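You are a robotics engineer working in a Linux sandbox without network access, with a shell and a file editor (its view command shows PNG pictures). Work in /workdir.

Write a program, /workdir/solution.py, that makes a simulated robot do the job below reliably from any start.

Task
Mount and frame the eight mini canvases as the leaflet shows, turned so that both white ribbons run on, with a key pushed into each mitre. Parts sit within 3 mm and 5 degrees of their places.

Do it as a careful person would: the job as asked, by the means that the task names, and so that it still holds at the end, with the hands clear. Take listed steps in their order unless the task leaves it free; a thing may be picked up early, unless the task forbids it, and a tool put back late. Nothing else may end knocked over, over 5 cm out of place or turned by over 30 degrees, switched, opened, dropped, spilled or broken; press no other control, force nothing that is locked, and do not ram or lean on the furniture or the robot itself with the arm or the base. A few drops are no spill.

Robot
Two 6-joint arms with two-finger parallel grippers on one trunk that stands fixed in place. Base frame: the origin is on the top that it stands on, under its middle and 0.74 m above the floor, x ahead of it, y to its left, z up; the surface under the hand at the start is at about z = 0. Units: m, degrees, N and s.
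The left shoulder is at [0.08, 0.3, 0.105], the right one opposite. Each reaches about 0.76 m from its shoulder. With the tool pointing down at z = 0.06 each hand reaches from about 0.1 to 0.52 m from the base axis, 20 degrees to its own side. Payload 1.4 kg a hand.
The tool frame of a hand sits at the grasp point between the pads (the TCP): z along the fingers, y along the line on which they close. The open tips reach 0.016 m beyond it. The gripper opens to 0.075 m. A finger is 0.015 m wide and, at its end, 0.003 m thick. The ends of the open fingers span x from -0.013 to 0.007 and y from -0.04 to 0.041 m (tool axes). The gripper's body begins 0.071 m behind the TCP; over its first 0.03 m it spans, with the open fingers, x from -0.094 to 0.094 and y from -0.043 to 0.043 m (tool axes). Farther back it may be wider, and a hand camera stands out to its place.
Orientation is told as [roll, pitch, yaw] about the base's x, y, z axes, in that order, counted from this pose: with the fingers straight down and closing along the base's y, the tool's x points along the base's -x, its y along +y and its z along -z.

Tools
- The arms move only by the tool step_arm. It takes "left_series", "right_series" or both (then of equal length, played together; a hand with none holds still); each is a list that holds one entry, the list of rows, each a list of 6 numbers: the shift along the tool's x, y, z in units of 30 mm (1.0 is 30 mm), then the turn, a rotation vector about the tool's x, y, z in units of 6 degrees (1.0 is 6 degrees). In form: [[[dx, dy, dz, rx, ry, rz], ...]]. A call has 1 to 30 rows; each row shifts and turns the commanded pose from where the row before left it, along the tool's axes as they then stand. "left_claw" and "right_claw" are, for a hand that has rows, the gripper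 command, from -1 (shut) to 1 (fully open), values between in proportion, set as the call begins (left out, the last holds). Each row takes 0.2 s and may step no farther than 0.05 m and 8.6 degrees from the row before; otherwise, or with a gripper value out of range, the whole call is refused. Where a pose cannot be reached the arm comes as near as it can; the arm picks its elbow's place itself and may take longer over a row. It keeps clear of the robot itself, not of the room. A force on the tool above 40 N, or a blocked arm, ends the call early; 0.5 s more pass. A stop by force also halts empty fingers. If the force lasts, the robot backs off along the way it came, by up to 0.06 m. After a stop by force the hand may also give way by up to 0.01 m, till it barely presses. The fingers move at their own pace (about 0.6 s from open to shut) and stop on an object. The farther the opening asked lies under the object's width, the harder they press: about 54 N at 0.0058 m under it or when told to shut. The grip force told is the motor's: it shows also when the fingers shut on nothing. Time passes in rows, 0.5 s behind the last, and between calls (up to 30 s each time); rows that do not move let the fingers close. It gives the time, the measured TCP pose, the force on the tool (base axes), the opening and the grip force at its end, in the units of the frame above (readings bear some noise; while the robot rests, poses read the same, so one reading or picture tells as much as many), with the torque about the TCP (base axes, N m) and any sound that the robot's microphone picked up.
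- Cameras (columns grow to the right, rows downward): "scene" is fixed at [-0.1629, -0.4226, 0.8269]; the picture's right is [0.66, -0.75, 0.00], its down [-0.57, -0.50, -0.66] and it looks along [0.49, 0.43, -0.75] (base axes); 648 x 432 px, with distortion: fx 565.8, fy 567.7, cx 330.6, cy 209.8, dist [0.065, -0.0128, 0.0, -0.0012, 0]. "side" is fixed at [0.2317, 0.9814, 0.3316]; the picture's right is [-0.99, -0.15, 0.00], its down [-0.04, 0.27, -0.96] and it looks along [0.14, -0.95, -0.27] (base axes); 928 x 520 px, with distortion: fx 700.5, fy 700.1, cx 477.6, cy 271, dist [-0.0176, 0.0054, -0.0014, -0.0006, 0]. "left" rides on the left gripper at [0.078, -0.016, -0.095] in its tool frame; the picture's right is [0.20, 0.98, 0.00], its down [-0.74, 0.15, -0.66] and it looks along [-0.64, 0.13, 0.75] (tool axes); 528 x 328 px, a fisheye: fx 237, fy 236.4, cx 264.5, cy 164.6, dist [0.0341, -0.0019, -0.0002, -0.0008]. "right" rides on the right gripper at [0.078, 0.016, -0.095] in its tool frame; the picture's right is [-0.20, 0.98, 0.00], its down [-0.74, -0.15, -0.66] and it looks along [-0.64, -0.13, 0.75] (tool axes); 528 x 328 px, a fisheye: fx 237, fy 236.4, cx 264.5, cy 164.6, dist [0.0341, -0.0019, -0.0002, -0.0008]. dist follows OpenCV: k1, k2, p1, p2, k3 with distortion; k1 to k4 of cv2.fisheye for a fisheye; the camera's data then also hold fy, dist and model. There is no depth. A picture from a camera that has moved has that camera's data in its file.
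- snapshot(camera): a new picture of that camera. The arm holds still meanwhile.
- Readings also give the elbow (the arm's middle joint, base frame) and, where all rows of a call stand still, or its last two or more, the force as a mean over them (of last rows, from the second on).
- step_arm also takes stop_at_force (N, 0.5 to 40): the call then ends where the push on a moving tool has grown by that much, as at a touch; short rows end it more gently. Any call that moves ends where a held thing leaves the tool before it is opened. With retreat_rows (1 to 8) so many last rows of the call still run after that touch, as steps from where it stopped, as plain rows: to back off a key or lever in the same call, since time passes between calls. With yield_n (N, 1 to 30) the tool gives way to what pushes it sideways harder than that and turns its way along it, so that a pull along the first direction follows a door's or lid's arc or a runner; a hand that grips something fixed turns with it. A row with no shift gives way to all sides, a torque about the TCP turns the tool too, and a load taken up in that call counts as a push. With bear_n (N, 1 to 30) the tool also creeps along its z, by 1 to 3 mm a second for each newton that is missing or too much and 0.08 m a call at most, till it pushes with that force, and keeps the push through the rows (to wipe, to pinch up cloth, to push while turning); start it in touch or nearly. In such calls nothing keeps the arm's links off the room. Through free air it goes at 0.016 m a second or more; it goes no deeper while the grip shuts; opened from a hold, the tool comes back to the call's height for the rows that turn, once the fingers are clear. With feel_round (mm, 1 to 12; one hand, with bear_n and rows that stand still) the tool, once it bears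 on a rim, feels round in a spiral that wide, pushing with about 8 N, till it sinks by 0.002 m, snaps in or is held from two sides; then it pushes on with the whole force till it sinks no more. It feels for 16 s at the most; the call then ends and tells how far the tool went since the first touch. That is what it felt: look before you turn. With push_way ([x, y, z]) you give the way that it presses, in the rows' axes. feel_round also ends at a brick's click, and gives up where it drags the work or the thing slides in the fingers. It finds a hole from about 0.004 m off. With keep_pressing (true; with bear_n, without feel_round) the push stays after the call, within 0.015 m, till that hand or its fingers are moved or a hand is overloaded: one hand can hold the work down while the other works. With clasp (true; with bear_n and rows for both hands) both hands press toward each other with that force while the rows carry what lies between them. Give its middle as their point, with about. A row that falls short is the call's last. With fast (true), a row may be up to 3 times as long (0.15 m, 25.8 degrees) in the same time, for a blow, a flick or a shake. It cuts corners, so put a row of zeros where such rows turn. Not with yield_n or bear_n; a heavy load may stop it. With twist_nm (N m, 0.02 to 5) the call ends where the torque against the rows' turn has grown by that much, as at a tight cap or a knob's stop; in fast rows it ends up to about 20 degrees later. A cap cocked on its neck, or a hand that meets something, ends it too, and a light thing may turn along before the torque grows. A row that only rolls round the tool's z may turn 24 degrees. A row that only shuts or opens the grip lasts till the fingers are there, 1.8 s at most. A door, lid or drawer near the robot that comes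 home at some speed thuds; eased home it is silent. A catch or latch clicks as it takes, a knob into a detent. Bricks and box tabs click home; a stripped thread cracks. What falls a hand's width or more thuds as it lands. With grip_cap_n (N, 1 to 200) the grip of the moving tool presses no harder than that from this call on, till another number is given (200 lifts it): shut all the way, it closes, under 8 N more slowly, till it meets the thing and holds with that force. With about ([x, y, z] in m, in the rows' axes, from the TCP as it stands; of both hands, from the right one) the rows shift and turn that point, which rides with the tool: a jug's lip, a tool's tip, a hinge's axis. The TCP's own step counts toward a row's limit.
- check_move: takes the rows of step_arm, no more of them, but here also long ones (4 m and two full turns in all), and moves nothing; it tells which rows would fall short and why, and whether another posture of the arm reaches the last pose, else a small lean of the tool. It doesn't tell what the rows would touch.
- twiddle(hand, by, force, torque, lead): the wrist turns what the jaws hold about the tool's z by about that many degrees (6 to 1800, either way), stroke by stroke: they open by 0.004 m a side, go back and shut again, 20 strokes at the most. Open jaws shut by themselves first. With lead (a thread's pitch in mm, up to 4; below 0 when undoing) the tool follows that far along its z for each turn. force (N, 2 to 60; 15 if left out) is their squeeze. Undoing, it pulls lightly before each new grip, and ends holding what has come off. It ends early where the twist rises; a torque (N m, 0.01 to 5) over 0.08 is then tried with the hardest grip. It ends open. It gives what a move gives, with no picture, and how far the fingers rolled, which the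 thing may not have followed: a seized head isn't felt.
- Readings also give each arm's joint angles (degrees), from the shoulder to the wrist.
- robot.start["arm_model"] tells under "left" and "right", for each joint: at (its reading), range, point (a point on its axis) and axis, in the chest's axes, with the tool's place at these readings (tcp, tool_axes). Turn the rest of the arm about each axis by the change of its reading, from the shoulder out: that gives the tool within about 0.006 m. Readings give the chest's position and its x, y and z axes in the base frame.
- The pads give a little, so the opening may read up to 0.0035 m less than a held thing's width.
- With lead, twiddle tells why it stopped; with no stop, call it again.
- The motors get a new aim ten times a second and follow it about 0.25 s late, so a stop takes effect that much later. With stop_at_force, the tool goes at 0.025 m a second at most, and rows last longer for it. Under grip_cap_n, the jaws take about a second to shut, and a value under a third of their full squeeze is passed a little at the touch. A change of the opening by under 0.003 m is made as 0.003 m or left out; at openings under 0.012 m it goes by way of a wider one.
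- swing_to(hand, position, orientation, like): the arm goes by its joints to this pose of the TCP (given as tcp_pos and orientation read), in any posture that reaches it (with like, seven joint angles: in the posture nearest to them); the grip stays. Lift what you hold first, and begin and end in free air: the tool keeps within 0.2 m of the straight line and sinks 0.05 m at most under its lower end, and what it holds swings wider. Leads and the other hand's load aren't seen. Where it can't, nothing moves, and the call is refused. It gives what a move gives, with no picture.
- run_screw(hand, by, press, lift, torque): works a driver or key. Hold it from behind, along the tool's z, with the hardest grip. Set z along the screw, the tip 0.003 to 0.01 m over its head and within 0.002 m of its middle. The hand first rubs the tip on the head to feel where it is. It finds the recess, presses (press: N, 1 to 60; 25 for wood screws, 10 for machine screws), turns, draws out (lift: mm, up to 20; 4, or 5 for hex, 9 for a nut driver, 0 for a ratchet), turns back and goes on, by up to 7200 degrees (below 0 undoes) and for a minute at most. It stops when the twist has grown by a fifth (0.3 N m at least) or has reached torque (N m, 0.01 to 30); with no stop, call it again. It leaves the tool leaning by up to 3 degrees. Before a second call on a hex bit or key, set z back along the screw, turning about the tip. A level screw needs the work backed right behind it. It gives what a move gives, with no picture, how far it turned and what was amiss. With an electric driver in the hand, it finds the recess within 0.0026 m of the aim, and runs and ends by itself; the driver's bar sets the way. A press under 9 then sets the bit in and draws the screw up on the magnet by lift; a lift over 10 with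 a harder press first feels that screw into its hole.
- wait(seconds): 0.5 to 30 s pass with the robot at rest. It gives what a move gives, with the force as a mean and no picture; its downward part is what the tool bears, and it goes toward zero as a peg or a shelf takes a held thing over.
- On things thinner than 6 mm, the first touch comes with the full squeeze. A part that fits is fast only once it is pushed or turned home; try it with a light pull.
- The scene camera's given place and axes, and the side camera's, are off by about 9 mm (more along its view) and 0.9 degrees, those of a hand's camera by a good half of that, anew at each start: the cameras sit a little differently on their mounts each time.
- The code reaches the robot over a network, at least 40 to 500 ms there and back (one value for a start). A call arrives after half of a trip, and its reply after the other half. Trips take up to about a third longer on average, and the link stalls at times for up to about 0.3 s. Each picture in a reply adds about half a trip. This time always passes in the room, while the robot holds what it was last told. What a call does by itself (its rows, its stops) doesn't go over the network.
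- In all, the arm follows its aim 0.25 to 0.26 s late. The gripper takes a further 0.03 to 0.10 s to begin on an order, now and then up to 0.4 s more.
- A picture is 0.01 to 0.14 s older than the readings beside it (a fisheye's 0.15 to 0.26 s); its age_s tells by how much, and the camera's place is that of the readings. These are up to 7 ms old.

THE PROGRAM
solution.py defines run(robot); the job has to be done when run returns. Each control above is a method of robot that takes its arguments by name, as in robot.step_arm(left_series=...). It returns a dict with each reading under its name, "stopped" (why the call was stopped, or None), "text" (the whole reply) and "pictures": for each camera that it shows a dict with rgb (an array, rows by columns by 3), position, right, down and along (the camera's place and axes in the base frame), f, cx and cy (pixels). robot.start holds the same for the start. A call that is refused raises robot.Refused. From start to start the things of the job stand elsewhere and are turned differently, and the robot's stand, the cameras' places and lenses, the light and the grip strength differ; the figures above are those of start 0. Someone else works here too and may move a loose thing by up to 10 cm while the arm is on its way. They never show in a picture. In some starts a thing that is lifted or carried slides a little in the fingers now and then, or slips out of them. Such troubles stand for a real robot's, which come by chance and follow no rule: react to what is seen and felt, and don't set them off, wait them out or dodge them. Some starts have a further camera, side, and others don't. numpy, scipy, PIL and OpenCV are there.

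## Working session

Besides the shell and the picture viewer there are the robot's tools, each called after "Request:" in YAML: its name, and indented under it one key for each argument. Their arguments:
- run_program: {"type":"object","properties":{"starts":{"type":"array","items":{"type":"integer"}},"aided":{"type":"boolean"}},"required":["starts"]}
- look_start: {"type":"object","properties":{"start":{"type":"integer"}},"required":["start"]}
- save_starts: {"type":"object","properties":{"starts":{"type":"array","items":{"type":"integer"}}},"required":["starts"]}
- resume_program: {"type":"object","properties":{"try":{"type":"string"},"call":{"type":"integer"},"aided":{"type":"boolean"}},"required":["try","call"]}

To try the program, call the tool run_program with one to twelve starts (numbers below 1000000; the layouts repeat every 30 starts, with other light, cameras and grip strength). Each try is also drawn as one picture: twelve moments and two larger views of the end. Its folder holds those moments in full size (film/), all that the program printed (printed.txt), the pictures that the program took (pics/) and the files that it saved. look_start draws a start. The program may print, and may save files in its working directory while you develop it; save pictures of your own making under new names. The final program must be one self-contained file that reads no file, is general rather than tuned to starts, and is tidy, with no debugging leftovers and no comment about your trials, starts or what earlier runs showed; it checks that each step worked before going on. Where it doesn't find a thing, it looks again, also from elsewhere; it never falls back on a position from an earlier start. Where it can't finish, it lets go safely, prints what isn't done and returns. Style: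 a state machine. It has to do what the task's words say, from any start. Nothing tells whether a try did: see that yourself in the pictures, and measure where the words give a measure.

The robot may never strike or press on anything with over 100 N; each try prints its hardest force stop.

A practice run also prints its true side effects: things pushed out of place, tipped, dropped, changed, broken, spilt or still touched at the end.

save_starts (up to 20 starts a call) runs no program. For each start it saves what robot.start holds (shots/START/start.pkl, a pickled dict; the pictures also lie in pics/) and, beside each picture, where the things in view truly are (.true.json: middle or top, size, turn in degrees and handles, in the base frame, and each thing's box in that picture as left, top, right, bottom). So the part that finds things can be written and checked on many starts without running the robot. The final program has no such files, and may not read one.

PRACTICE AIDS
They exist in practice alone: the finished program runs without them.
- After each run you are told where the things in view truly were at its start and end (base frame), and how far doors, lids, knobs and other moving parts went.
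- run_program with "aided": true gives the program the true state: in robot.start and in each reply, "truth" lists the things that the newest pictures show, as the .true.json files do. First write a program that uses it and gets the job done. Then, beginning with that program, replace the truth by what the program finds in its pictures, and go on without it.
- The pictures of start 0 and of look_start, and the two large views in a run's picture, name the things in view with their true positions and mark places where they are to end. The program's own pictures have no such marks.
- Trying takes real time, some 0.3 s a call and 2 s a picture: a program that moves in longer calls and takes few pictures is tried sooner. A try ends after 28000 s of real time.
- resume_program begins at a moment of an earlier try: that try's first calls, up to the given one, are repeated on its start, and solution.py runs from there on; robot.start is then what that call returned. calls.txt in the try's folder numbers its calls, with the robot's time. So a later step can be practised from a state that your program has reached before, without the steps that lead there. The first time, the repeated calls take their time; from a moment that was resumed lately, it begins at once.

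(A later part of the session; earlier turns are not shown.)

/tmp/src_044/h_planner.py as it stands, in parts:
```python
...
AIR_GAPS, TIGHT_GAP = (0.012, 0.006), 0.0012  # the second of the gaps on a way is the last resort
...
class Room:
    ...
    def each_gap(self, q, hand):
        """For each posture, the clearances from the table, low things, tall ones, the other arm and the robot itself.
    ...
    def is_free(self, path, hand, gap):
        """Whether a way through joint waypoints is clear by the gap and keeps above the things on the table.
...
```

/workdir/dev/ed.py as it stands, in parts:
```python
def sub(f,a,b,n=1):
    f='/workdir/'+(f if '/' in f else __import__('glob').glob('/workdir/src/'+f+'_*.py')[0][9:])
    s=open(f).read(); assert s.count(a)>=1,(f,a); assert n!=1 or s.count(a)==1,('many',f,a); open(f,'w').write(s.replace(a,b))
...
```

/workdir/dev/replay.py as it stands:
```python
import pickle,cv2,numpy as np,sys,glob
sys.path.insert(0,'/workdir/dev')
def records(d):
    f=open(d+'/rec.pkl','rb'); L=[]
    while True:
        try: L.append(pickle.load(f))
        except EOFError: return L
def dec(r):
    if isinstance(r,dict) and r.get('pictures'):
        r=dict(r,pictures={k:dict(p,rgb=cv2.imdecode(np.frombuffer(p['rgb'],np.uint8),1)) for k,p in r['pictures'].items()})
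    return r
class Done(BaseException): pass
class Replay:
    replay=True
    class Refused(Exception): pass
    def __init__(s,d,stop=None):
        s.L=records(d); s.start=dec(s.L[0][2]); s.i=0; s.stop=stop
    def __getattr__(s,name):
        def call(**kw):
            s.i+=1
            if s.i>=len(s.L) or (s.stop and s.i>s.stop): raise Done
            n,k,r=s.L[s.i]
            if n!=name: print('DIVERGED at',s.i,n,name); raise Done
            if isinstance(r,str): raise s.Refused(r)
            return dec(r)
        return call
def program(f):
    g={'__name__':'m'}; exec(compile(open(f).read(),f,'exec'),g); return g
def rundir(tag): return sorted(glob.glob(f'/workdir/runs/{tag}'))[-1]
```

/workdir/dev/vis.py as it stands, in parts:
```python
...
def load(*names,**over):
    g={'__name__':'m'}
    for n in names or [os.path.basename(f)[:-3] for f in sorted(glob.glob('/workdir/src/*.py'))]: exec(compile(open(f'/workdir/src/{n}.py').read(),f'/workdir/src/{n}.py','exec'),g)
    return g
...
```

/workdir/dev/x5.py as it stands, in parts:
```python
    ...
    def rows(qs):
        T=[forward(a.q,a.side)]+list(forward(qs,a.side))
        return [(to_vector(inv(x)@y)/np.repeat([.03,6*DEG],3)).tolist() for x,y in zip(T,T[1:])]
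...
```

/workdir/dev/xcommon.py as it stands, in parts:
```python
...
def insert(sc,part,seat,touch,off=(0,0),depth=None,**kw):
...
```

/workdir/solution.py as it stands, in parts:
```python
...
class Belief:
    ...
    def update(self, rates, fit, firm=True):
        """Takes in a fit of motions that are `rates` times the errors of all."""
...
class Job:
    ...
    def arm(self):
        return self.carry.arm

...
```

```bash
cd /workdir; cmp solution.py /tmp/final_044.py && echo same; cat src/h_planner.py
```

```text
same
# --------------------------------------------------------------------------------------
# Planning: clearances, ways through the air, grips
# --------------------------------------------------------------------------------------

PARKED = np.array([0, -30, 100, 70, 90, 0]) * DEG
PINCH = np.array([-0.001, 0, 0.011])  # the middle of the pads' ends, in the tool's axes
TIP_CORNERS = np.array([(x, 0, FINGER_TIP) for x in FINGER[0, 1:3]])
TIP_HEIGHT = {"canvas": 0.005, "long bar": 0.007, "short bar": 0.007, "key": 0.0105}
FETCH_HEIGHT = 0.005  # of the tips, on a key that is not taken by its ends
ROLLING_DEPTH = 0.009  # how far down the pads reach on a part that has to be rolled
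PICK_GAPS, RELEASE_GAP = (0.008, 0.012, 0.016), 0.006  # how much wider than the part the fingers stand
PICK_HOVER, PLACE_HOVER = 0.05, 0.04
SPOT_HEIGHT = 0.003  # over the table, of the poses at which a part is planned to be set down
DRAG_LENGTHS = (0.045, 0.075)
AIR_GAPS, TIGHT_GAP = (0.012, 0.006), 0.0012  # the second of the gaps on a way is the last resort
CHANCE = np.random.default_rng(0)

ARM_BALLS = {  # link: balls (x, y, z, radius) with some room to spare
    1: np.array([(0, 0, z, 0.05) for z in (0.06, 0.12, 0.18, 0.264)]),
    2: np.array([(-0.06, 0, z, 0.045) for z in (0.04, 0.11, 0.18, 0.245)]),
    3: np.array([(0, 0, 0.04, 0.045), (-0.05, 0, 0.074, 0.042), (-0.09, 0, 0.074, 0.042)]),
}
UPPER_ARM_GIRTH = (0, 0.066, 0.17), (0.037, 0.025, 0.025)  # its radius along its length, toward the hand


@functools.cache
def hand_balls(opening, side):
    balls = [(x, y, -0.085, 0.032) for x in (-0.066, -0.043, -0.02) for y in (-0.035, 0.035)]
    balls += [(-0.044, 0, -0.13, 0.042), (-0.044, 0, -0.166, 0.042),
              (0.083, -0.017 * side, -0.101, 0.022), (0.035, -0.01 * side, -0.118, 0.018)]
    for z in (0.0148, 0.011, 0.006, -0.002, -0.011, -0.025, -0.043, -0.064):
        front, back, inner, outer = (np.interp(-z, -FINGER[:, 0], FINGER[:, i]) for i in range(1, 5))
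        radius = (outer - inner) / 2
        balls += [(x, sign * (opening / 2 + inner + radius), z, radius)
                  for x in np.linspace(front - radius, (back if z > -0.06 else -0.094) + radius, 3) for sign in (1, -1)]
    return np.array(balls)


def load_balls(part, in_hand):
    """Points round a part that is held at this pose in the tool's axes."""
    x, y, height = part.size
    points = list(itertools.product(np.linspace(-x, x, 2 + int(x / 0.012)), (-y, y), (0, height)))
    return np.c_[apply(in_hand, points), np.zeros(len(points))]


def placed_balls(frames, hand):
    """The balls (postures, n, 4) of an arm whose hand is covered by the balls `hand`; these come last."""
    placed = []
    for link, balls in [*ARM_BALLS.items(), (6, hand)]:
        centres = apply(frames[link], balls[:, :3])
        placed.append(np.concatenate([centres, np.broadcast_to(balls[:, 3:], (len(centres), len(balls), 1))], -1))
    return np.concatenate(placed, 1)


def arm_balls(arm, q, hand):
    return placed_balls([arm.foot() @ T for T in links(q + arm.bend(q), arm.side)[:6]] + [arm.tool(q)], hand)


def ball_gaps(a, b):
    return (np.linalg.norm(a[:, :, None, :3] - b[:, None, :, :3], axis=-1) - a[:, :, None, 3] - b[:, None, :, 3]
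            ).min((1, 2))


def standing(x, y, half_x, half_y, height):
    return shift(x, y, height / 2), (half_x, half_y, height / 2)


def bench_boxes(scene):
    """What stands round the board: the walls, the leaflet and the neighbouring kit's leaflet.

    While the board's place is unknown, all beyond the space between the arms counts as taken.
    """
    if scene.board.pose is None:
        return [standing(0.99, 0, 0.5, 2, 0.12), standing(1.05, 0, 0.5, 2, 2),
                standing(0, -0.91, 2, 0.5, 2), standing(0, 0.91, 2, 0.5, 2)]
    boxes = [standing(0.925, 0, 0.5, 2, 2), standing(0, -1.11, 2, 0.5, 2)]
    for low, high in (scene.leaflet_places[[0, -1]] + (-LEAFLET_HALF, LEAFLET_HALF), (0.41, 1.0)):
        y, half = (low + high) / 2, (high - low) / 2 + 0.003
        boxes += [(LEAFLET_PLANE @ shift(0.018, y, LEAFLET_LENGTH / 2), (0.02, half, LEAFLET_LENGTH / 2)),
                  standing(0.37, y, 0.06, half, 0.12), standing(0.33, y, 0.1, half, 0.005)]
    return [(scene.board.pose @ T, half) for T, half in boxes]


def board_boxes(board):
    """The board, and the trays of the neighbouring kit."""
    boxes = [standing(0, 0, *JIG_HALF, BOARD_TOP), standing(-0.042, 0.424, 0.058, 0.076, 0.013),
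             standing(-0.041, 0.428, 0.049, 0.07, 0.032), standing(0.081, 0.423, 0.029, 0.075, 0.009),
             standing(0.085, 0.425, 0.022, 0.068, 0.026), standing(0.055, 0.63, 0.15, 0.095, 0.065)]
    boxes += [standing(x, y, 0.017, 0.017, BLOCK_TOP) for x, y in BLOCKS]
    boxes += [standing(x, y, 0.004, 0.004, DOWEL_TOP) for x, y in DOWELS]
    return [(board @ T, half) for T, half in boxes]


def robot_boxes():
    """The leaning mast with its foot, and the arms' feet, whose plates are as tall as the controller takes them."""
    boxes = [(shift(0.028) @ turn(1, -21 * DEG), (0.018, 0.016, 1)), standing(0, 0, 0.043, 0.043, 0.05)]
    return boxes + [standing(*shoulder(side)[:2], *size) for side in (1, -1)
                    for size in ((0.033, 0.033, 0.13), (0.024, 0.095, 0.049))]


class Room:
    """What an arm has to keep clear of. With `parked`, the other arm is taken to be out of the way."""

    def __init__(self, scene, arm, without=(), parked=False):
        self.arm, other = arm, scene.other(arm)
        self.table = 0.0 if arm.load else 0.002  # a part may sit deeper in the fingers than was meant
        self.robot, self.tall = robot_boxes(), bench_boxes(scene)
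        self.plates = [standing(*shoulder(side)[:2], 0.038, 0.1, 0.055) for side in (1, -1)]
        self.low = [part.box() for part in scene.parts if part.pose is not None and not part.holder
                    and part not in without]
        if scene.board.pose is not None:
            self.low += board_boxes(scene.board.pose)
        body = hand_balls(FULL_OPENING, other.side)
        self.other = arm_balls(other, (PARKED if parked else other.q)[None], np.vstack([body[:10], body[10::7]]))

    def gaps(self, q, opening):
        """The least clearance at each of the postures q."""
        return self.each_gap(q, hand_balls(round(opening, 3), self.arm.side)).min(1)

    def each_gap(self, q, hand):
        """For each posture, the clearances from the table, low things, tall ones, the other arm and the robot itself.

        The table, whose height is sure, may come nearer than other things; the robot itself has to stay farther off.
        """
        balls = arm_balls(self.arm, q, hand)
        centres, radii = balls[..., :3].reshape(-1, 3), balls[..., 3].ravel()
        heights, from_low = centres[:, 2] - radii, np.ones(len(radii))
        low = heights < 0.08
        if low.any():
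            from_low[low] = box_distance(centres[low], self.low + self.plates) - radii[low]
        gaps = np.array([6 * (heights - self.table), from_low, box_distance(centres, self.tall) - radii])
        gaps = gaps.reshape(3, len(q), -1).min(2).T
        return np.c_[gaps, ball_gaps(balls, self.other) - 0.01, self.own_gaps(q, hand) / 3]

    def own_gaps(self, q, hand):
        """How far the forearm and the hand are from where the controller, going by its readings, would stop them."""
        frames = links(q, self.arm.side)
        balls = placed_balls(frames, hand)[:, 4:]
        local = (balls[..., :3] - frames[1][:, None, :3, 3]) @ frames[1][:, :3, :3]
        along = np.clip(local[..., 2], 0, 0.17)
        upper_arm = np.linalg.norm(local - along[..., None] * (0, 0, 1), axis=-1) - np.interp(along, *UPPER_ARM_GIRTH)
        body = box_distance(balls[..., :3].reshape(-1, 3), self.robot).reshape(len(q), -1)
        return (np.minimum(upper_arm - 0.009, body - 0.016) - balls[..., 3]).min(1)

    def is_free(self, path, hand, gap):
        """Whether a way through joint waypoints is clear by the gap and keeps above the things on the table.

        Only near its ends may it pass things as closely as it does there.
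        """
        steps = [np.linspace(a, b, int(abs((b - a) * (1, 1, 1, 0.6, 0.5, 0.4)).max() / (1.6 * DEG)) + 2)
                 for a, b in itertools.pairwise(path)]
        q = np.vstack(steps)
        balls = arm_balls(self.arm, q, hand)
        heights = (balls[..., 2] - balls[..., 3]).min(1)
        if heights.min() < min(0.045, heights[0], heights[-1]) - 0.002:
            return False
        away = np.linalg.norm(balls[:, None, -1, :3] - balls[[0, -1], -1, :3], axis=-1)
        least = (self.each_gap(q[[0, -1]], hand) - 0.001 + 0.06 * np.maximum(away - 0.05, 0)[..., None]).min(1)
        least = np.minimum(least, gap)
        return all((self.each_gap(q[first::4], hand) >= least[first::4]).all() for first in range(min(4, len(q))))

    def way(self, start, goal, opening, load):
        """Joint waypoints from start to goal, or None."""
        def raised(q, angle):
            return q - np.array([0, 1, 0, -0.6, 0, 0]) * angle * DEG

        def length(path):
            return np.linalg.norm(np.diff(path, axis=0) * (1, 1, 0.8, 0.5, 0.5, 0.4), axis=1).sum()

        hand = np.vstack([hand_balls(round(opening, 3), self.arm.side), load])
        middle = (start + goal) / 2
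        paths = [[], *([raised(middle, a)] for a in (5, 12)), *([raised(start, a), raised(goal, a)] for a in (6, 14))]
        for _ in range(250):
            ends = np.array([start, goal])
            if CHANCE.random() < 0.4:
                ends = start + np.sort(CHANCE.uniform(-0.3, 1.3, (2, 6)).clip(0, 1), 0) * (goal - start)
            ends += CHANCE.random((2, 1)) ** 1.5 * (PARKED - ends) * (0, 1, 1, 1, 1, 0)
            ends += CHANCE.random() * CHANCE.normal(size=(2, 6)) * np.array([20, 10, 13, 13, 8, 33]) * DEG
            paths.append(list(ends) if CHANCE.random() < 0.6 else [ends.mean(0)])
        paths = [np.array([start, *np.clip(np.reshape(vias, (-1, 6)), JOINT_LOW + 3 * DEG, JOINT_HIGH - 3 * DEG), goal])
                 for vias in paths]
        paths.sort(key=length)
        return next((path[1:] for gap in AIR_GAPS for path in paths if self.is_free(path, hand, gap)), None)


def strain(q, elbow):
    """How awkward postures are: infinite beyond the arm's limits, small in the middle of them.

    Toward full stretch the true `elbow` angle parts from its reading, till the calibration no longer holds.
    """
    margin = np.minimum(q - JOINT_LOW, JOINT_HIGH - q).min(-1)
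    bend, apart = np.minimum(q[..., 2], elbow) - np.arctan2(FOREARM_DROP, FOREARM), abs(q[..., 2] - elbow)
    cost = (np.maximum(0, 1 - margin / (12 * DEG)) ** 2 + 3 * np.maximum(0, 1 - bend / (55 * DEG)) ** 2
            + np.maximum(0, apart / (4 * DEG) - 3) ** 2
            + 0.5 * ((q[..., 4] - np.pi / 2) / (45 * DEG)) ** 2 + 0.1 * (q[..., 1] / (60 * DEG)) ** 2)
    return np.where((margin > 2.5 * DEG) & (bend > 10 * DEG) & (apart < 18 * DEG), cost, np.inf)


@functools.cache
def grips(kind, height, rolled, awkward):
    """Tool poses in a part's axes, and what speaks against each.

    Skew and leaning ones only serve to fetch a part. `awkward` adds those for parts that are hard to get at.
    """
    yaws = {"canvas": [a + b for a in (0, 90, 180, 270) for b in (0, -12, 12, -24, 24)],
            "key": range(0, 360, 15)}.get(kind, (0, 180))
    offsets = {"canvas": {0: 0, 0.016: 1.0}, "key": {0: 0},
               "long bar": {0.025: 0, 0.045: 0.3, 0: 0.5, 0.065: 0.8, -0.025: 1.0, -0.05: 1.5, 0.105: 4, -0.09: 4},
               "short bar": {0: 0, 0.02: 0.3, -0.02: 0.2, 0.045: 2}}[kind]
    odd_stances = {}  # the lean and the tips' height
    if awkward:
        offsets |= {"canvas": {0.020: 3.5}, "key": {0.005: 0.7, -0.005: 0.7}}.get(kind, {})
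        leans = (0, 8, -8) if kind == "canvas" else (0, 11, -11, 22, -22)
        odd_stances = {(lean, 0.5 * height): 0.5 + 0.08 * abs(lean) for lean in leans} | {(0, height - 0.004): 2.0}
    pitches = (0, -10, -20, -32, -42, 10, 20, 28, 36, 43, 48) + awkward * (-5, -15, -26, -37)
    pitches += (51,) * (awkward and kind != "key")
    poses, costs = [], []
    for yaw, pitch, offset in itertools.product(yaws, pitches, offsets):
        skew, tilted = abs(wrap(yaw, 90)), DOWN @ turn(1, -pitch * DEG)
        if skew > 20 and offset:
            continue
        x, z = apply(tilted, PINCH)[0], apply(tilted, TIP_CORNERS)[:, 2].min()
        upright = FETCH_HEIGHT if kind == "key" and yaw % 180 != 90 else TIP_HEIGHT[kind]
        for (lean, tip), cost in (odd_stances | {(0, height - ROLLING_DEPTH if rolled else upright): 0}).items():
            poses.append(turn(2, yaw * DEG) @ shift(-x - offset, 0, tip) @ turn(0, lean * DEG) @ shift(z=-z) @ tilted)
            costs.append(offsets[offset] + cost + (pitch / 30) ** 2 + (skew > 0) * (0.6 + 0.02 * min(skew, 24)))
    return np.array(poses), np.array(costs)


@functools.cache
def touches(size):
    """Tool poses in a part's axes at which the tips stand on its top. A hand that leans sideways reaches farthest."""
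    rim = np.array(list(itertools.product((-1, 0, 1), repeat=2))) * np.subtract(size[:2], 0.004)
    poses, (spots, step) = [], (rim, 30) if size[0] > 0.02 else ([(0, 0)], 10)
    stances = [(pitch, 0) for pitch in (0, 15, -15, 30, -30, 45)] + [(0, lean) for lean in (42, -42, 56, -56)]
    for spot, yaw, (pitch, lean) in itertools.product(spots, range(0, 360, step), stances):
        tilted = DOWN @ turn(1, -pitch * DEG) @ turn(0, lean * DEG)
        corners = apply(tilted, TIP_CORNERS)
        lowest = corners.mean(0) if lean else corners[corners[:, 2].argmin()]
        poses.append(flat(*spot, yaw * DEG, size[2]) @ shift(*-lowest) @ tilted)
    return np.array(poses)


def grip_width(part, grip):
    return abs(grip[..., :3, 1]) @ (np.array(part.size) * (2, 2, 1))


def is_square(part, grip):
    """Whether the pads lie on the faces by which the part is put on."""
    faces = {"canvas": [0, 1], "key": [0]}.get(part.kind, [1])
    return abs(grip[..., faces, 1]).max(-1) > np.cos(5 * DEG)


def pick_poses(tool):
    """From the hover down to the grip, along the fingers."""
    return tool[..., None, :, :] @ np.array([shift(z=-PICK_HOVER * share) for share in (1, 0.3, 0)])


def place_poses(tool):
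    """From the hover straight down to the place."""
    return np.array([shift(z=PLACE_HOVER * share) for share in (1, 0.3, 0)]) @ tool[..., None, :, :]


def lies_flat(T):
    """Whether a part at this pose lies on the table itself."""
    return tilt_of(T) < 8 * DEG and T[2, 3] < 0.004


# An arm takes a part with a grip (a tool pose in the part's axes) and puts it at a goal. That is
# one of the part's seats or, with `seat` None, a free spot on the table.
Carry = collections.namedtuple("Carry", "cost arm grip goal seat")


class Planner:
    """Finds the easiest way to bring a part to one of the seats."""

    def __init__(self, scene, part, seats, awkward=False):
        self.part, self.seats = part, seats
        self.rooms = {arm: Room(scene, arm, [part], parked=True) for arm in scene.arms}
        self.goals = np.array([scene.board.pose @ seat @ shift(z=0.004 * (part.kind == "key")) for seat in seats])
        self.grips, costs = grips(part.kind, part.size[2], part.roll > 0, awkward)
        self.grip_costs = costs + 0.3 * part.setbacks * np.random.default_rng(part.setbacks).random(len(costs))

    def costs(self, arm, poses, grips, taking, thorough=True, shut=False):
        """How hard it is to take or put the part at each pose with each grip; `thorough` minds what is in the way."""
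        moves = [pick_poses] if taking else [pick_poses, place_poses] if self.part.roll else [place_poses]
        tools = np.concatenate([move(poses[:, None] @ grips) for move in moves], -3)
        q, hand = arm.joints(tools), hand_balls(0.03, arm.side)
        costs = strain(q, backward(tools, arm.side)[..., 2]).max(-1) * (0.5 if taking else 1)
        costs[(tools[..., -1, 2, :3] @ hand[:, :3].T - hand[:, 3]).min(-1) + tools[..., -1, 2, 3] < 0] = np.inf
        openings = (grip_width(self.part, grips).round(3) + (min(PICK_GAPS) if taking else RELEASE_GAP)) * (not shut)
        for opening in np.unique(openings) if thorough else ():
            able = np.isfinite(costs) & (openings == opening)
            if able.any():
                gaps = self.rooms[arm].gaps(q[able].reshape(-1, 6), opening).reshape(able.sum(), -1).min(1)
                costs[able] += np.where(gaps > TIGHT_GAP, np.maximum(0, 1 - gaps / 0.007), np.inf)
        return costs

    def holds(self, usable):
        """The ways to have the part in a hand: an arm, the easiest of the usable grips, and their costs."""
        part, holds = self.part, []
        if part.holder:
            return [(part.holder, inv(part.pose)[None], np.zeros(1))] * bool(usable(inv(part.pose)))
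        chosen = usable(self.grips)
        for arm in self.rooms:
            costs = self.grip_costs[chosen] + self.costs(arm, part.pose[None], self.grips[chosen], True)[0]
            easiest = np.argsort(costs)[:min(120, np.isfinite(costs).sum())]
            holds.append((arm, self.grips[chosen][easiest], costs[easiest]))
        return [hold for hold in holds if len(hold[1])]

    def seating(self, arm, grips):
        """How hard it is to put the part on each seat with each grip.

        Pressing needs room from the robot itself, and a camera that looks nearly level aims badly.
        """
        costs = self.costs(arm, self.goals, grips, False, False) + 3 * (-grips[:, 2, 2] < np.cos(40 * DEG))
        able = np.isfinite(costs)
        if able.any():
            gaps = self.rooms[arm].own_gaps(arm.joints((self.goals[:, None] @ grips)[able]), hand_balls(0.03, arm.side))
            costs[able] += np.where(gaps > 0.004, 3 * np.maximum(0, 1 - gaps / 0.016), np.inf)
        return costs

    @staticmethod
    def best(holds, goals, putting):
        """The easiest carry to one of the goals, with that goal's index in place of a seat."""
        carries = [Carry(np.inf, None, None, None, 0)]
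        for arm, poses, costs in holds:
            totals = costs + putting(arm, poses)
            goal, grip = np.unravel_index(totals.argmin(), totals.shape)
            carries.append(Carry(totals[goal, grip], arm, poses[grip], goals[goal], goal))
        return min(carries, key=lambda carry: carry.cost)

    def direct(self):
        holds = [] if self.part.roll else self.holds(lambda poses: is_square(self.part, poses))
        carry = self.best(holds, self.goals, self.seating)
        return carry._replace(seat=self.seats[carry.seat])

    def by_way_of(self, spots, clutter):
        """The easiest carry to one of the spots, counting what it takes to go on from there."""
        holds = self.holds(lambda poses: np.ones(poses.shape[:-2], bool))
        grips, costs = (values[is_square(self.part, self.grips)] for values in (self.grips, self.grip_costs))
        seating = {arm: costs + self.seating(arm, grips).min(0) for arm in self.rooms}

        def total(index, thorough):
            there = np.min([(costs + self.costs(arm, spots[index], poses, False, thorough)).min(1)
                            for arm, poses, costs in holds], 0)
            onward = 8 + 10 * np.linalg.norm(spots[index, :2, 3] - (0.25, 0), axis=1)
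            for arm in () if self.part.roll else self.rooms:
                taking = self.costs(arm, shift(z=-SPOT_HEIGHT) @ spots[index], grips, True, thorough)
                onward = np.minimum(onward, (seating[arm] + taking).min(1))
            return 0.8 + 0.4 * there + onward + clutter[index]

        bounds, cost, best = total(slice(None), False) if holds and len(spots) else [], np.inf, 0
        for tried, i in enumerate(np.argsort(bounds)[:150]):
            if bounds[i] < cost and (tried < 30 or cost > bounds[i] + 3):
                cost, best = min((cost, best), (total([i], True)[0], i))
        spot = spots[best:best + 1]
        carry = self.best(holds if cost < np.inf else [], spot, lambda arm, poses: self.costs(arm, spot, poses, False))
        return carry._replace(cost=cost, seat=None)

    def dragging(self, length):
        """The easiest way to draw the part along the table, by its top, to where it can be taken."""
        part, room, tools = self.part, next(iter(self.rooms.values())), touches(self.part.size)
        goals = np.array([shift(*step) @ part.pose for step in circle(length)])
        rims = apply(goals, skin(part.shape, 150)[1])
        blocked = box_distance(rims.reshape(-1, 3), room.low + room.tall).reshape(len(goals), -1).min(1) < 0.005
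        taking = np.min([(self.grip_costs + self.costs(arm, goals, self.grips, True)).min(1) for arm in self.rooms], 0)
        onward = np.where(blocked, np.inf, taking)[:, None]
        holds = [(arm, tools, self.costs(arm, part.pose[None], tools, True, shut=True)[0]) for arm in self.rooms]
        carry = self.best(holds, goals, lambda arm, poses: onward + self.costs(arm, goals, poses, True, shut=True))
        return carry._replace(seat=None)
```

```bash
cd /workdir; cat /tmp/f8.py; echo ------; cat /tmp/f7.py; echo ------; grep -n "AIR_GAPS\|is_free\|\.way(" src/*.py; grep -n "def free_spots" -A32 src/*.py | cut -c1-170
```

```text
import sys,time,json; sys.path.insert(0,'/workdir/dev')
from snap import *
from vis import *
g=load(); globals().update(g); np.set_printoptions(precision=3,suppress=True,linewidth=200)
M=Moments(g,'042_start294'); sc,arm,pic,part,st=M.at(252)
def cam(n):
    j=json.load(open(f'/workdir/runs/045_start324/pics/{n}_left.json')); return pose(j['position'],np.array([j['right'],j['down'],j['along']]).T)
S=json.load(open('/workdir/runs/045_start324/pics/000_left.json'))
q0,q1=(backward(cam(n)@inv(arm.nominal_mount),1) for n in (282,284)); print(q0/DEG,q1/DEG, arm.q/DEG)
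room=Room(sc,arm); load=load_balls(part,part.pose); hand=np.vstack([hand_balls(round(arm.finger_gap(),3),1),load])
arm.q=q0
def show(path):
    P=np.vstack([q0,path]); q=np.vstack([np.linspace(a,b,12//len(path)+1) for a,b in zip(P,P[1:])])
    B=arm_balls(arm,q,hand); G=room.each_gap(q,hand)
    for k in range(len(q)):
        h=B[k,8:,2]-B[k,8:,3]; i=h.argmin()+8; print('   ',i,B[k,i],'h %.3f'%h.min(),'cam',B[k,19,:3],G[k])
if len(sys.argv)<2: print('direct',room.is_free(np.array([q0,q1]),hand,.012)); show(q1[None])
for k in range(int(sys.argv[1]) if len(sys.argv)>1 else 3):
    t=time.time(); path=room.way(q0,q1,arm.finger_gap(),load); print('way',None if path is None else len(path)-1,round(time.time()-t,2))
    if path is not None: show(path)
------
import sys,time; sys.path.insert(0,'/workdir/dev')
from snap import *
from vis import *
g=load(); globals().update(g); np.set_printoptions(precision=3,suppress=True,linewidth=200)
M=Moments(g,'042_start294'); sc,arm,pic,part,st=M.at(252)
print('cam',arm.camera()[:3,3], forward(arm.q,1)@arm.mount[:,3])
room=Room(sc,arm); load=load_balls(part,part.pose); hand=np.vstack([hand_balls(round(arm.finger_gap(),3),1),load])
for goal in (flat(.097,.584,-91*DEG,.003),flat(.11,.6,-68*DEG,.003),flat(.131,-.015,142*DEG,.003)):
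    q1=arm.joints(place_poses(goal@inv(part.pose))[0]); t=time.time(); path=room.way(arm.q,q1,arm.finger_gap(),load)
    print('vias',None if path is None else len(path)-1,round(time.time()-t,2),'endcam',arm.camera(q1)[:3,3])
    if path is None: continue
    P=np.vstack([arm.q,path]); q=np.vstack([np.linspace(a,b,12//len(path)+1) for a,b in zip(P,P[1:])])
    B=arm_balls(arm,q,hand); G=room.each_gap(q,hand)
    for k in range(len(q)):
        h=B[k,:,2]-B[k,:,3]; i=h.argmin(); print('   ',i,B[k,i],'h %.3f'%h[i],G[k])
------
src/h_planner.py:15:AIR_GAPS, TIGHT_GAP = (0.012, 0.006), 0.0012  # the second of the gaps on a way is the last resort
src/h_planner.py:145:    def is_free(self, path, hand, gap):
src/h_planner.py:183:        return next((path[1:] for gap in AIR_GAPS for path in paths if self.is_free(path, hand, gap)), None)
src/i_hands.py:15:    path = None if np.isnan(goal).any() else Room(scene, arm).way(
src/j_views.py:188:    def free_spots(self, part):
src/j_views.py-189-        """Poses at which a part could be set down, and what speaks against each, such as ground not seen bare.
src/j_views.py-190-
src/j_views.py-191-        A part that is not upright is tilted so far that it tips onto its next face. One that has swung between
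src/j_views.py-192-        the pads may have to be let go aslant, for the hand to stay off the table.
src/j_views.py-193-        """
src/j_views.py-194-        chance, n = np.random.default_rng(part.setbacks), 6000
src/j_views.py-195-        poses = from_vectors(chance.uniform((0.08, -0.6, 0), (0.58, 0.6, 0), (n, 3)),
src/j_views.py-196-                             chance.uniform(-np.pi, np.pi, (n, 1)) * (0, 0, 1))
src/j_views.py-197-        ground = grid(*(np.linspace(-half, half, int(half / 0.006) + 2) for half in np.add(part.size[:2], 0.018)))
src/j_views.py-198-        ground = apply(poses, ground.reshape(-1, 3)) + (0, 0, 0.002)
src/j_views.py-199-        cells = np.clip((ground - self.map[0, 0])[..., :2] / CELL + 0.5, 0, np.array(self.bare.shape) - 1).astype(int)
src/j_views.py-200-        under = box_distance(ground.reshape(-1, 3), [part.box()]).reshape(n, -1) < 0.015
src/j_views.py-201-        clutter = 1 - (self.bare[cells[..., 0], cells[..., 1]] | under).mean(1)
src/j_views.py-202-        room = Room(self.scene, self.scene.arms[0], [part])
src/j_views.py-203-        free = [i for i in np.flatnonzero(clutter < 0.2)[:900]
src/j_views.py-204-                if box_distance(ground[i], room.low + room.tall + room.robot).min() > 0][:350]
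src/j_views.py-205-        turns = [(np.zeros(3), 6 * (part.roll > 0))]
src/j_views.py-206-        if part.roll:
src/j_views.py-207-            tilt = np.array([np.arctan2(2 * part.size[1], part.size[2]) + TIPPING_MARGIN, 0, 0])
src/j_views.py-208-            turns += [(way * tilt, 0) for way in ((1, -1) if part.kind == "key" or part.roll == 2 else [part.roll - 2])]
src/j_views.py-209-        elif part.holder:
src/j_views.py-210-            turns += [(way * min(SLANT, 0.012 / part.size[0]) * part.pose[1, :3], 3) for way in (1, -1)]
src/j_views.py-211-        spots = np.concatenate([poses[free] @ from_vector(np.r_[0, 0, 0, rotation]) for rotation, _ in turns])
src/j_views.py-212-        costs = np.concatenate([10 * clutter[free] + cost for _, cost in turns])
src/j_views.py-213-        return shift(z=SPOT_HEIGHT) @ resting(spots, skin(part.shape, 150)[0], []), costs
```

```bash
cd /workdir; export OMP_NUM_THREADS=1 OPENBLAS_NUM_THREADS=1
python /tmp/f8.py 2 2>&1 | cut -c1-170 > /tmp/before.txt &
wait
cd dev; python - <<'E'
from ed import *
sub('h','''AIR_GAPS, TIGHT_GAP = (0.012, 0.006), 0.0012  # the second of the gaps on a way is the last resort
''','''TIGHT_GAP = 0.0012
AIR_GAPS = np.array([(12, 36, 12, 12, 12), (12, 22, 12, 12, 12), (12,) * 5, (6,) * 5]) / 1000  # the best first
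''')
sub('h','''    def is_free(self, path, hand, gap):
        """Whether a way through joint waypoints is clear by the gap and keeps above the things on the table.
''','''    def is_free(self, path, hand, gaps):
        """Whether a way through joint waypoints has the gaps, as in `each_gap`, and keeps above the table's things.
''')
sub('h','''        least = (self.each_gap(q[[0, -1]], hand) - 0.001 + 0.06 * np.maximum(away - 0.05, 0)[..., None]).min(1)
        least = np.minimum(least, gap)
''','''        growth = np.maximum(away - 0.05, 0)[..., None] * np.maximum(0.06, 12 * (gaps - 0.012))
        least = np.minimum((self.each_gap(q[[0, -1]], hand) - 0.001 + growth).min(1), gaps)
''')
sub('h','for gap in AIR_GAPS for path in paths if self.is_free(path, hand, gap))','for gaps in AIR_GAPS for path in paths if self.is_free(path, hand, gaps))')
E
cd ..; sed -n 1,40p src/i_hands.py; cat dev/snap.py | head -60; python /tmp/f8.py 3 2>&1 | cut -c1-170; echo BEFORE; cat /tmp/before.txt
```

```text
# --------------------------------------------------------------------------------------
# Taking, carrying and letting go
# --------------------------------------------------------------------------------------

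# How a part may sit, slide, yield to a push and creep between the pads (tool axes).
FRESH_GRIP = spread((0.7, 0.3, 0.5), (0.5, 0.8, 0.4))
SLIDE = spread((3, 0.1, 3), (0.3, 6, 0.3))
YIELD = spread((0.3, 0.1, 0.3), (0.2, 0.5, 0.2))
CREEP = spread(0.05, 0.05)


def travel(scene, arm, goal, opening=None):
    """Takes the arm through the air to the joint angles `goal`."""
    load = load_balls(arm.load, arm.load.pose) if arm.load else np.zeros((0, 4))
    path = None if np.isnan(goal).any() else Room(scene, arm).way(
        arm.q, goal, max(arm.finger_gap(), opening or 0), load)
    if path is None:
        raise NoWay
    arm.follow(path, 1.0, opening)


def park(scene, arm):
    if abs(arm.q - PARKED).max() > 8 * DEG:
        travel(scene, arm, PARKED)


def look(scene, arm, play=CREEP):
    """Takes a picture, corrects the belief with the things that it shows, and returns them."""
    picture = scene.snapshot(arm)
    if arm.load:
        scene.belief.loosen(arm.load, in_hand(arm.load.pose, play))
    if arm.load and not scene.shaded_slots(arm):  # a slot's rim is easily taken for the key's edge
        scene.recheck(arm, picture, arm.load, in_hand(arm.load.pose, SLIDE))
    return scene.observe(arm, picture, scene.nearby(arm))


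def attach(arm, part):
    """The pads centre the part and, unless the grip is skew, lay its faces against theirs."""
    held = inv(arm.tool()) @ part.place()
    square = is_square(part, inv(held))
"""snap.py rundir... : replays a run with its own program; stores the whole scene before each picture is used (rundir/snaps.pkl)"""
from replay import *
import io,contextlib
def snaps(d):
    g=program(d+'/solution.py'); R=Replay(d); out={}; old=g['Scene'].snapshot; J=[]
    oi=g['Job'].__init__
    def init(s,r): oi(s,r); J.append(s)
    g['Job'].__init__=init
    def snap(self,arm):
        import inspect
        r=old(self,arm); st=[f.function for f in inspect.stack(0)[1:6] if f.function not in('f','<module>','run','_main')]
        A=lambda a:{k:np.copy(v) if isinstance(v,np.ndarray) else v for k,v in vars(a).items() if k not in('robot','belief','load')}
        j=J[0]
        out[R.i]=dict(stack=st,arm=arm.name,arms=[A(a) for a in self.arms],cov=self.belief.covariance.astype(np.float64).copy(),board=self.board.pose,leaf=self.leaflet_places,
            parts=[(p.pose,p.seat,p.holder and p.holder.name) for p in self.parts],rolls=[getattr(p,'roll',0) for p in self.parts],part=j.part and self.parts.index(j.part),grip=j.carry and j.carry.grip,seat=j.carry and j.carry.seat,misses=j.misses)
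        return r
    g['Scene'].snapshot=snap
    with contextlib.redirect_stdout(io.StringIO()):
        try: g['run'](R)
        except Done: pass
    pickle.dump(out,open(d+'/snaps.pkl','wb')); return out
class Moments:
    def __init__(s,g,tag):
        s.g=g; s.d=rundir(tag); s.L=records(s.d); s.S=pickle.load(open(s.d+'/snaps.pkl','rb'))
        class R: start=dec(s.L[0][2])
        if len(R.start['pictures'])<2: R.start=program(s.d+'/solution.py')['_START']
        s.R=R
    def at(s,c):
        g=s.g; st=s.S[c]; sc=g['Scene'](s.R); sc.belief.covariance=st['cov'].copy(); sc.board.pose=st['board']; sc.leaflet_places=st['leaf']
        arms={a.name:a for a in sc.arms}
        for a,v in zip(sc.arms,st['arms']): vars(a).update({k:np.copy(x) if isinstance(x,np.ndarray) else x for k,x in v.items()})
        for p,(T,seat,h) in zip(sc.parts,st['parts']):
            p.pose,p.seat,p.holder=T,seat,arms.get(h)
            if h: arms[h].load=p
        for p,r in zip(sc.parts,st.get('rolls',[])): p.lay(r)
        arm=arms[st['arm']]; pic=g['Picture'](list(dec(s.L[c][2])['pictures'].values())[0]); pic.pose=arm.camera()
        return sc,arm,pic,None if st['part'] is None else sc.parts[st['part']],st
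if __name__=='__main__':
    for t in sys.argv[1:]: print(t,len(snaps(rundir(t))))
[-16.526  67.948  27.636  43.606  85.303   4.565] [-60.091 -22.517 147.798  22.744 120.037  34.83 ] [-16.744  62.758  33.976  39.696  85.325   4.686]
way 1 0.41
    71 [0.736 0.452 0.023 0.   ] h 0.023 cam [0.557 0.404 0.058] [0.136 0.024 0.013 0.51  0.027]
    71 [0.708 0.471 0.055 0.   ] h 0.055 cam [0.531 0.417 0.094] [0.333 0.054 0.03  0.51  0.028]
    71 [0.674 0.487 0.086 0.   ] h 0.086 cam [0.5   0.427 0.128] [0.513 1.    0.037 0.51  0.029]
    71 [0.635 0.499 0.112 0.   ] h 0.112 cam [0.464 0.433 0.159] [0.594 1.    0.028 0.509 0.029]
    71 [0.592 0.508 0.135 0.   ] h 0.135 cam [0.425 0.436 0.186] [0.627 1.    0.064 0.507 0.029]
    71 [0.546 0.513 0.153 0.   ] h 0.153 cam [0.382 0.435 0.208] [0.653 1.    0.098 0.505 0.029]
    71 [0.498 0.514 0.166 0.   ] h 0.166 cam [0.338 0.431 0.225] [0.672 1.    0.141 0.502 0.028]
    71 [0.498 0.514 0.166 0.   ] h 0.166 cam [0.338 0.431 0.225] [0.672 1.    0.141 0.502 0.028]
    71 [0.445 0.556 0.149 0.   ] h 0.149 cam [0.308 0.439 0.207] [0.682 1.    0.168 0.502 0.027]
    71 [0.387 0.589 0.13  0.   ] h 0.130 cam [0.279 0.443 0.185] [0.686 1.    0.209 0.5   0.025]
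    71 [0.324 0.61  0.108 0.   ] h 0.108 cam [0.251 0.443 0.159] [0.646 1.    0.254 0.496 0.023]
    71 [0.258 0.621 0.083 0.   ] h 0.083 cam [0.224 0.441 0.13 ] [0.499 1.    0.307 0.474 0.02 ]
    71 [0.192 0.62  0.057 0.   ] h 0.057 cam [0.198 0.435 0.099] [0.34  0.044 0.348 0.447 0.017]
    71 [0.128 0.607 0.028 0.   ] h 0.028 cam [0.174 0.427 0.064] [0.171 0.059 0.366 0.418 0.012]
way 2 0.31
    71 [0.736 0.452 0.023 0.   ] h 0.023 cam [0.557 0.404 0.058] [0.136 0.024 0.013 0.51  0.027]
    69 [0.694 0.494 0.044 0.   ] h 0.044 cam [0.545 0.395 0.086] [0.262 0.049 0.015 0.509 0.028]
    69 [0.673 0.491 0.063 0.   ] h 0.063 cam [0.531 0.386 0.113] [0.378 0.118 0.026 0.508 0.029]
    69 [0.65  0.488 0.081 0.   ] h 0.081 cam [0.515 0.376 0.138] [0.486 1.    0.037 0.507 0.029]
    69 [0.625 0.483 0.097 0.   ] h 0.097 cam [0.498 0.366 0.163] [0.584 1.    0.041 0.506 0.029]
    69 [0.625 0.483 0.097 0.   ] h 0.097 cam [0.498 0.366 0.163] [0.584 1.    0.041 0.506 0.029]
    69 [0.522 0.565 0.115 0.   ] h 0.115 cam [0.435 0.415 0.176] [0.648 1.    0.056 0.508 0.028]
    69 [0.399 0.612 0.117 0.   ] h 0.117 cam [0.358 0.441 0.171] [0.681 1.    0.152 0.504 0.026]
    69 [0.27  0.622 0.101 0.   ] h 0.101 cam [0.279 0.444 0.146] [0.605 1.    0.255 0.491 0.021]
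    71 [0.196 0.613 0.066 0.   ] h 0.066 cam [0.206 0.427 0.1  ] [0.394 0.046 0.342 0.427 0.015]
    71 [0.196 0.613 0.066 0.   ] h 0.066 cam [0.206 0.427 0.1  ] [0.394 0.046 0.342 0.427 0.015]
    71 [0.179 0.613 0.056 0.   ] h 0.056 cam [0.198 0.428 0.091] [0.336 0.051 0.348 0.425 0.015]
    71 [0.162 0.612 0.047 0.   ] h 0.047 cam [0.19  0.428 0.082] [0.28  0.06  0.353 0.423 0.014]
    71 [0.145 0.61  0.037 0.   ] h 0.037 cam [0.182 0.428 0.073] [0.225 0.066 0.359 0.42  0.013]
    71 [0.128 0.607 0.028 0.   ] h 0.028 cam [0.174 0.427 0.064] [0.171 0.059 0.366 0.418 0.012]
way 1 0.48
    71 [0.736 0.452 0.023 0.   ] h 0.023 cam [0.557 0.404 0.058] [0.136 0.024 0.013 0.51  0.027]
    71 [0.715 0.466 0.058 0.   ] h 0.058 cam [0.538 0.408 0.094] [0.35  0.055 0.026 0.509 0.028]
    71 [0.688 0.478 0.091 0.   ] h 0.091 cam [0.516 0.409 0.129] [0.548 1.    0.047 0.509 0.029]
    69 [0.626 0.526 0.121 0.   ] h 0.121 cam [0.489 0.408 0.159] [0.592 1.    0.039 0.508 0.029]
    69 [0.588 0.531 0.146 0.   ] h 0.146 cam [0.46  0.405 0.185] [0.625 1.    0.055 0.506 0.029]
    69 [0.548 0.533 0.167 0.   ] h 0.167 cam [0.428 0.4   0.207] [0.651 1.    0.088 0.504 0.029]
    69 [0.506 0.533 0.183 0.   ] h 0.183 cam [0.394 0.392 0.224] [0.671 1.    0.119 0.501 0.028]
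    69 [0.506 0.533 0.183 0.   ] h 0.183 cam [0.394 0.392 0.224] [0.671 1.    0.119 0.501 0.028]
    71 [0.485 0.551 0.164 0.   ] h 0.164 cam [0.36  0.415 0.206] [0.681 1.    0.142 0.501 0.027]
    71 [0.418 0.589 0.142 0.   ] h 0.142 cam [0.323 0.432 0.185] [0.686 1.    0.188 0.5   0.025]
    71 [0.346 0.614 0.117 0.   ] h 0.117 cam [0.284 0.441 0.16 ] [0.686 1.    0.238 0.497 0.023]
    71 [0.272 0.626 0.09  0.   ] h 0.090 cam [0.246 0.443 0.131] [0.537 1.    0.292 0.475 0.02 ]
    71 [0.199 0.623 0.06  0.   ] h 0.060 cam [0.209 0.438 0.099] [0.359 0.04  0.341 0.448 0.017]
    71 [0.128 0.607 0.028 0.   ] h 0.028 cam [0.174 0.427 0.064] [0.171 0.059 0.366 0.418 0.012]
BEFORE
[-16.526  67.948  27.636  43.606  85.303   4.565] [-60.091 -22.517 147.798  22.744 120.037  34.83 ] [-16.744  62.758  33.976  39.696  85.325   4.686]
way 1 0.4
    71 [0.736 0.452 0.023 0.   ] h 0.023 cam [0.557 0.404 0.058] [0.136 0.024 0.013 0.51  0.027]
    71 [0.708 0.471 0.055 0.   ] h 0.055 cam [0.531 0.417 0.094] [0.333 0.054 0.03  0.51  0.028]
    71 [0.674 0.487 0.086 0.   ] h 0.086 cam [0.5   0.427 0.128] [0.513 1.    0.037 0.51  0.029]
    71 [0.635 0.499 0.112 0.   ] h 0.112 cam [0.464 0.433 0.159] [0.594 1.    0.028 0.509 0.029]
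    71 [0.592 0.508 0.135 0.   ] h 0.135 cam [0.425 0.436 0.186] [0.627 1.    0.064 0.507 0.029]
    71 [0.546 0.513 0.153 0.   ] h 0.153 cam [0.382 0.435 0.208] [0.653 1.    0.098 0.505 0.029]
    71 [0.498 0.514 0.166 0.   ] h 0.166 cam [0.338 0.431 0.225] [0.672 1.    0.141 0.502 0.028]
    71 [0.498 0.514 0.166 0.   ] h 0.166 cam [0.338 0.431 0.225] [0.672 1.    0.141 0.502 0.028]
    71 [0.445 0.556 0.149 0.   ] h 0.149 cam [0.308 0.439 0.207] [0.682 1.    0.168 0.502 0.027]
    71 [0.387 0.589 0.13  0.   ] h 0.130 cam [0.279 0.443 0.185] [0.686 1.    0.209 0.5   0.025]
    71 [0.324 0.61  0.108 0.   ] h 0.108 cam [0.251 0.443 0.159] [0.646 1.    0.254 0.496 0.023]
    71 [0.258 0.621 0.083 0.   ] h 0.083 cam [0.224 0.441 0.13 ] [0.499 1.    0.307 0.474 0.02 ]
    71 [0.192 0.62  0.057 0.   ] h 0.057 cam [0.198 0.435 0.099] [0.34  0.044 0.348 0.447 0.017]
    71 [0.128 0.607 0.028 0.   ] h 0.028 cam [0.174 0.427 0.064] [0.171 0.059 0.366 0.418 0.012]
way 1 0.24
    71 [0.736 0.452 0.023 0.   ] h 0.023 cam [0.557 0.404 0.058] [0.136 0.024 0.013 0.51  0.027]
    71 [0.707 0.477 0.044 0.   ] h 0.044 cam [0.533 0.414 0.084] [0.263 0.044 0.023 0.51  0.028]
    71 [0.671 0.498 0.062 0.   ] h 0.062 cam [0.504 0.421 0.107] [0.371 0.113 0.028 0.51  0.029]
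    71 [0.629 0.514 0.076 0.   ] h 0.076 cam [0.47  0.424 0.126] [0.456 0.113 0.016 0.509 0.029]
    71 [0.581 0.526 0.085 0.   ] h 0.085 cam [0.432 0.423 0.14 ] [0.513 1.    0.044 0.508 0.028]
    71 [0.531 0.533 0.09  0.   ] h 0.090 cam [0.391 0.418 0.148] [0.538 1.    0.073 0.505 0.027]
    71 [0.477 0.534 0.088 0.   ] h 0.088 cam [0.349 0.409 0.15 ] [0.529 1.    0.114 0.502 0.026]
    71 [0.477 0.534 0.088 0.   ] h 0.088 cam [0.349 0.409 0.15 ] [0.529 1.    0.114 0.502 0.026]
    71 [0.423 0.568 0.084 0.   ] h 0.084 cam [0.319 0.422 0.143] [0.502 1.    0.155 0.501 0.024]
    71 [0.365 0.594 0.077 0.   ] h 0.077 cam [0.288 0.43  0.133] [0.461 0.053 0.204 0.499 0.022]
    71 [0.305 0.61  0.068 0.   ] h 0.068 cam [0.257 0.434 0.12 ] [0.408 0.036 0.258 0.493 0.02 ]
    71 [0.245 0.618 0.057 0.   ] h 0.057 cam [0.228 0.435 0.104] [0.341 0.025 0.309 0.47  0.018]
    71 [0.185 0.617 0.044 0.   ] h 0.044 cam [0.2   0.432 0.085] [0.262 0.041 0.345 0.445 0.015]
    71 [0.128 0.607 0.028 0.   ] h 0.028 cam [0.174 0.427 0.064] [0.171 0.059 0.366 0.418 0.012]
```

```bash
cd /workdir; export OMP_NUM_THREADS=1 OPENBLAS_NUM_THREADS=1
cat > /tmp/f9.py <<'E'
import sys,time; sys.path.insert(0,'/workdir/dev')
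from replay import *
import io,contextlib
from snap import load
d=rundir(sys.argv[1]); old=program(d+'/solution.py'); new=load(); R=Replay(d); T0=time.time(); rows=[]
ow=old['Room'].way
def way(self,start,goal,opening,load):
    t=time.time(); p=ow(self,start,goal,opening,load); t1=time.time()-t
    r=object.__new__(new['Room']); vars(r).update(vars(self)); t=time.time(); n=r.way(start,goal,opening,load); t2=time.time()-t
    L=lambda p: np.nan if p is None else np.degrees(np.linalg.norm(np.diff(np.vstack([start,p]),axis=0),axis=1).sum())
    def G(p):
        if p is None: return np.nan
        P=np.vstack([start,p]); q=np.vstack([np.linspace(a,b,15) for a,b in zip(P,P[1:])]); hand=np.vstack([new['hand_balls'](round(opening,3),self.arm.side),load])
        B=new['arm_balls'](self.arm,q,hand)[:,-1,:3]; far=np.minimum(np.linalg.norm(B-B[0],axis=1),np.linalg.norm(B-B[-1],axis=1))>0.11
        return r.each_gap(q[far],hand)[:,1].min()*1000 if far.any() else 999
    rows.append((len(load)>0,L(p),L(n),t1,t2,G(p),G(n)))
    if time.time()-T0>float(sys.argv[2]): raise KeyboardInterrupt
    return p
old['Room'].way=way
with contextlib.redirect_stdout(io.StringIO()):
    try: old['run'](R)
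    except (Done,KeyboardInterrupt): pass
A=np.array(rows,float); np.set_printoptions(precision=2,suppress=True,linewidth=200)
print(sys.argv[1],len(A),'none old/new',np.isnan(A[:,1]).sum(),np.isnan(A[:,2]).sum(),'len',np.nansum(A[:,1]),np.nansum(A[:,2]),'time',A[:,3].sum(),A[:,4].sum(),A[:,4].max())
print(A[(abs(A[:,1]-A[:,2])>12)|(A[:,5]<30)|(A[:,4]>1.5)])
E
(timeout 130 python /tmp/f9.py 045_start325 80 > /tmp/o1.txt 2>&1 &  timeout 130 python /tmp/f9.py 045_start318 80 > /tmp/o2.txt 2>&1; wait); cat /tmp/o1.txt /tmp/o2.txt
```

```text
Traceback (most recent call last):
  File "/tmp/f9.py", line 4, in <module>
    from snap import load
ImportError: cannot import name 'load' from 'snap' (/workdir/dev/snap.py)
Traceback (most recent call last):
  File "/tmp/f9.py", line 4, in <module>
    from snap import load
ImportError: cannot import name 'load' from 'snap' (/workdir/dev/snap.py)
```

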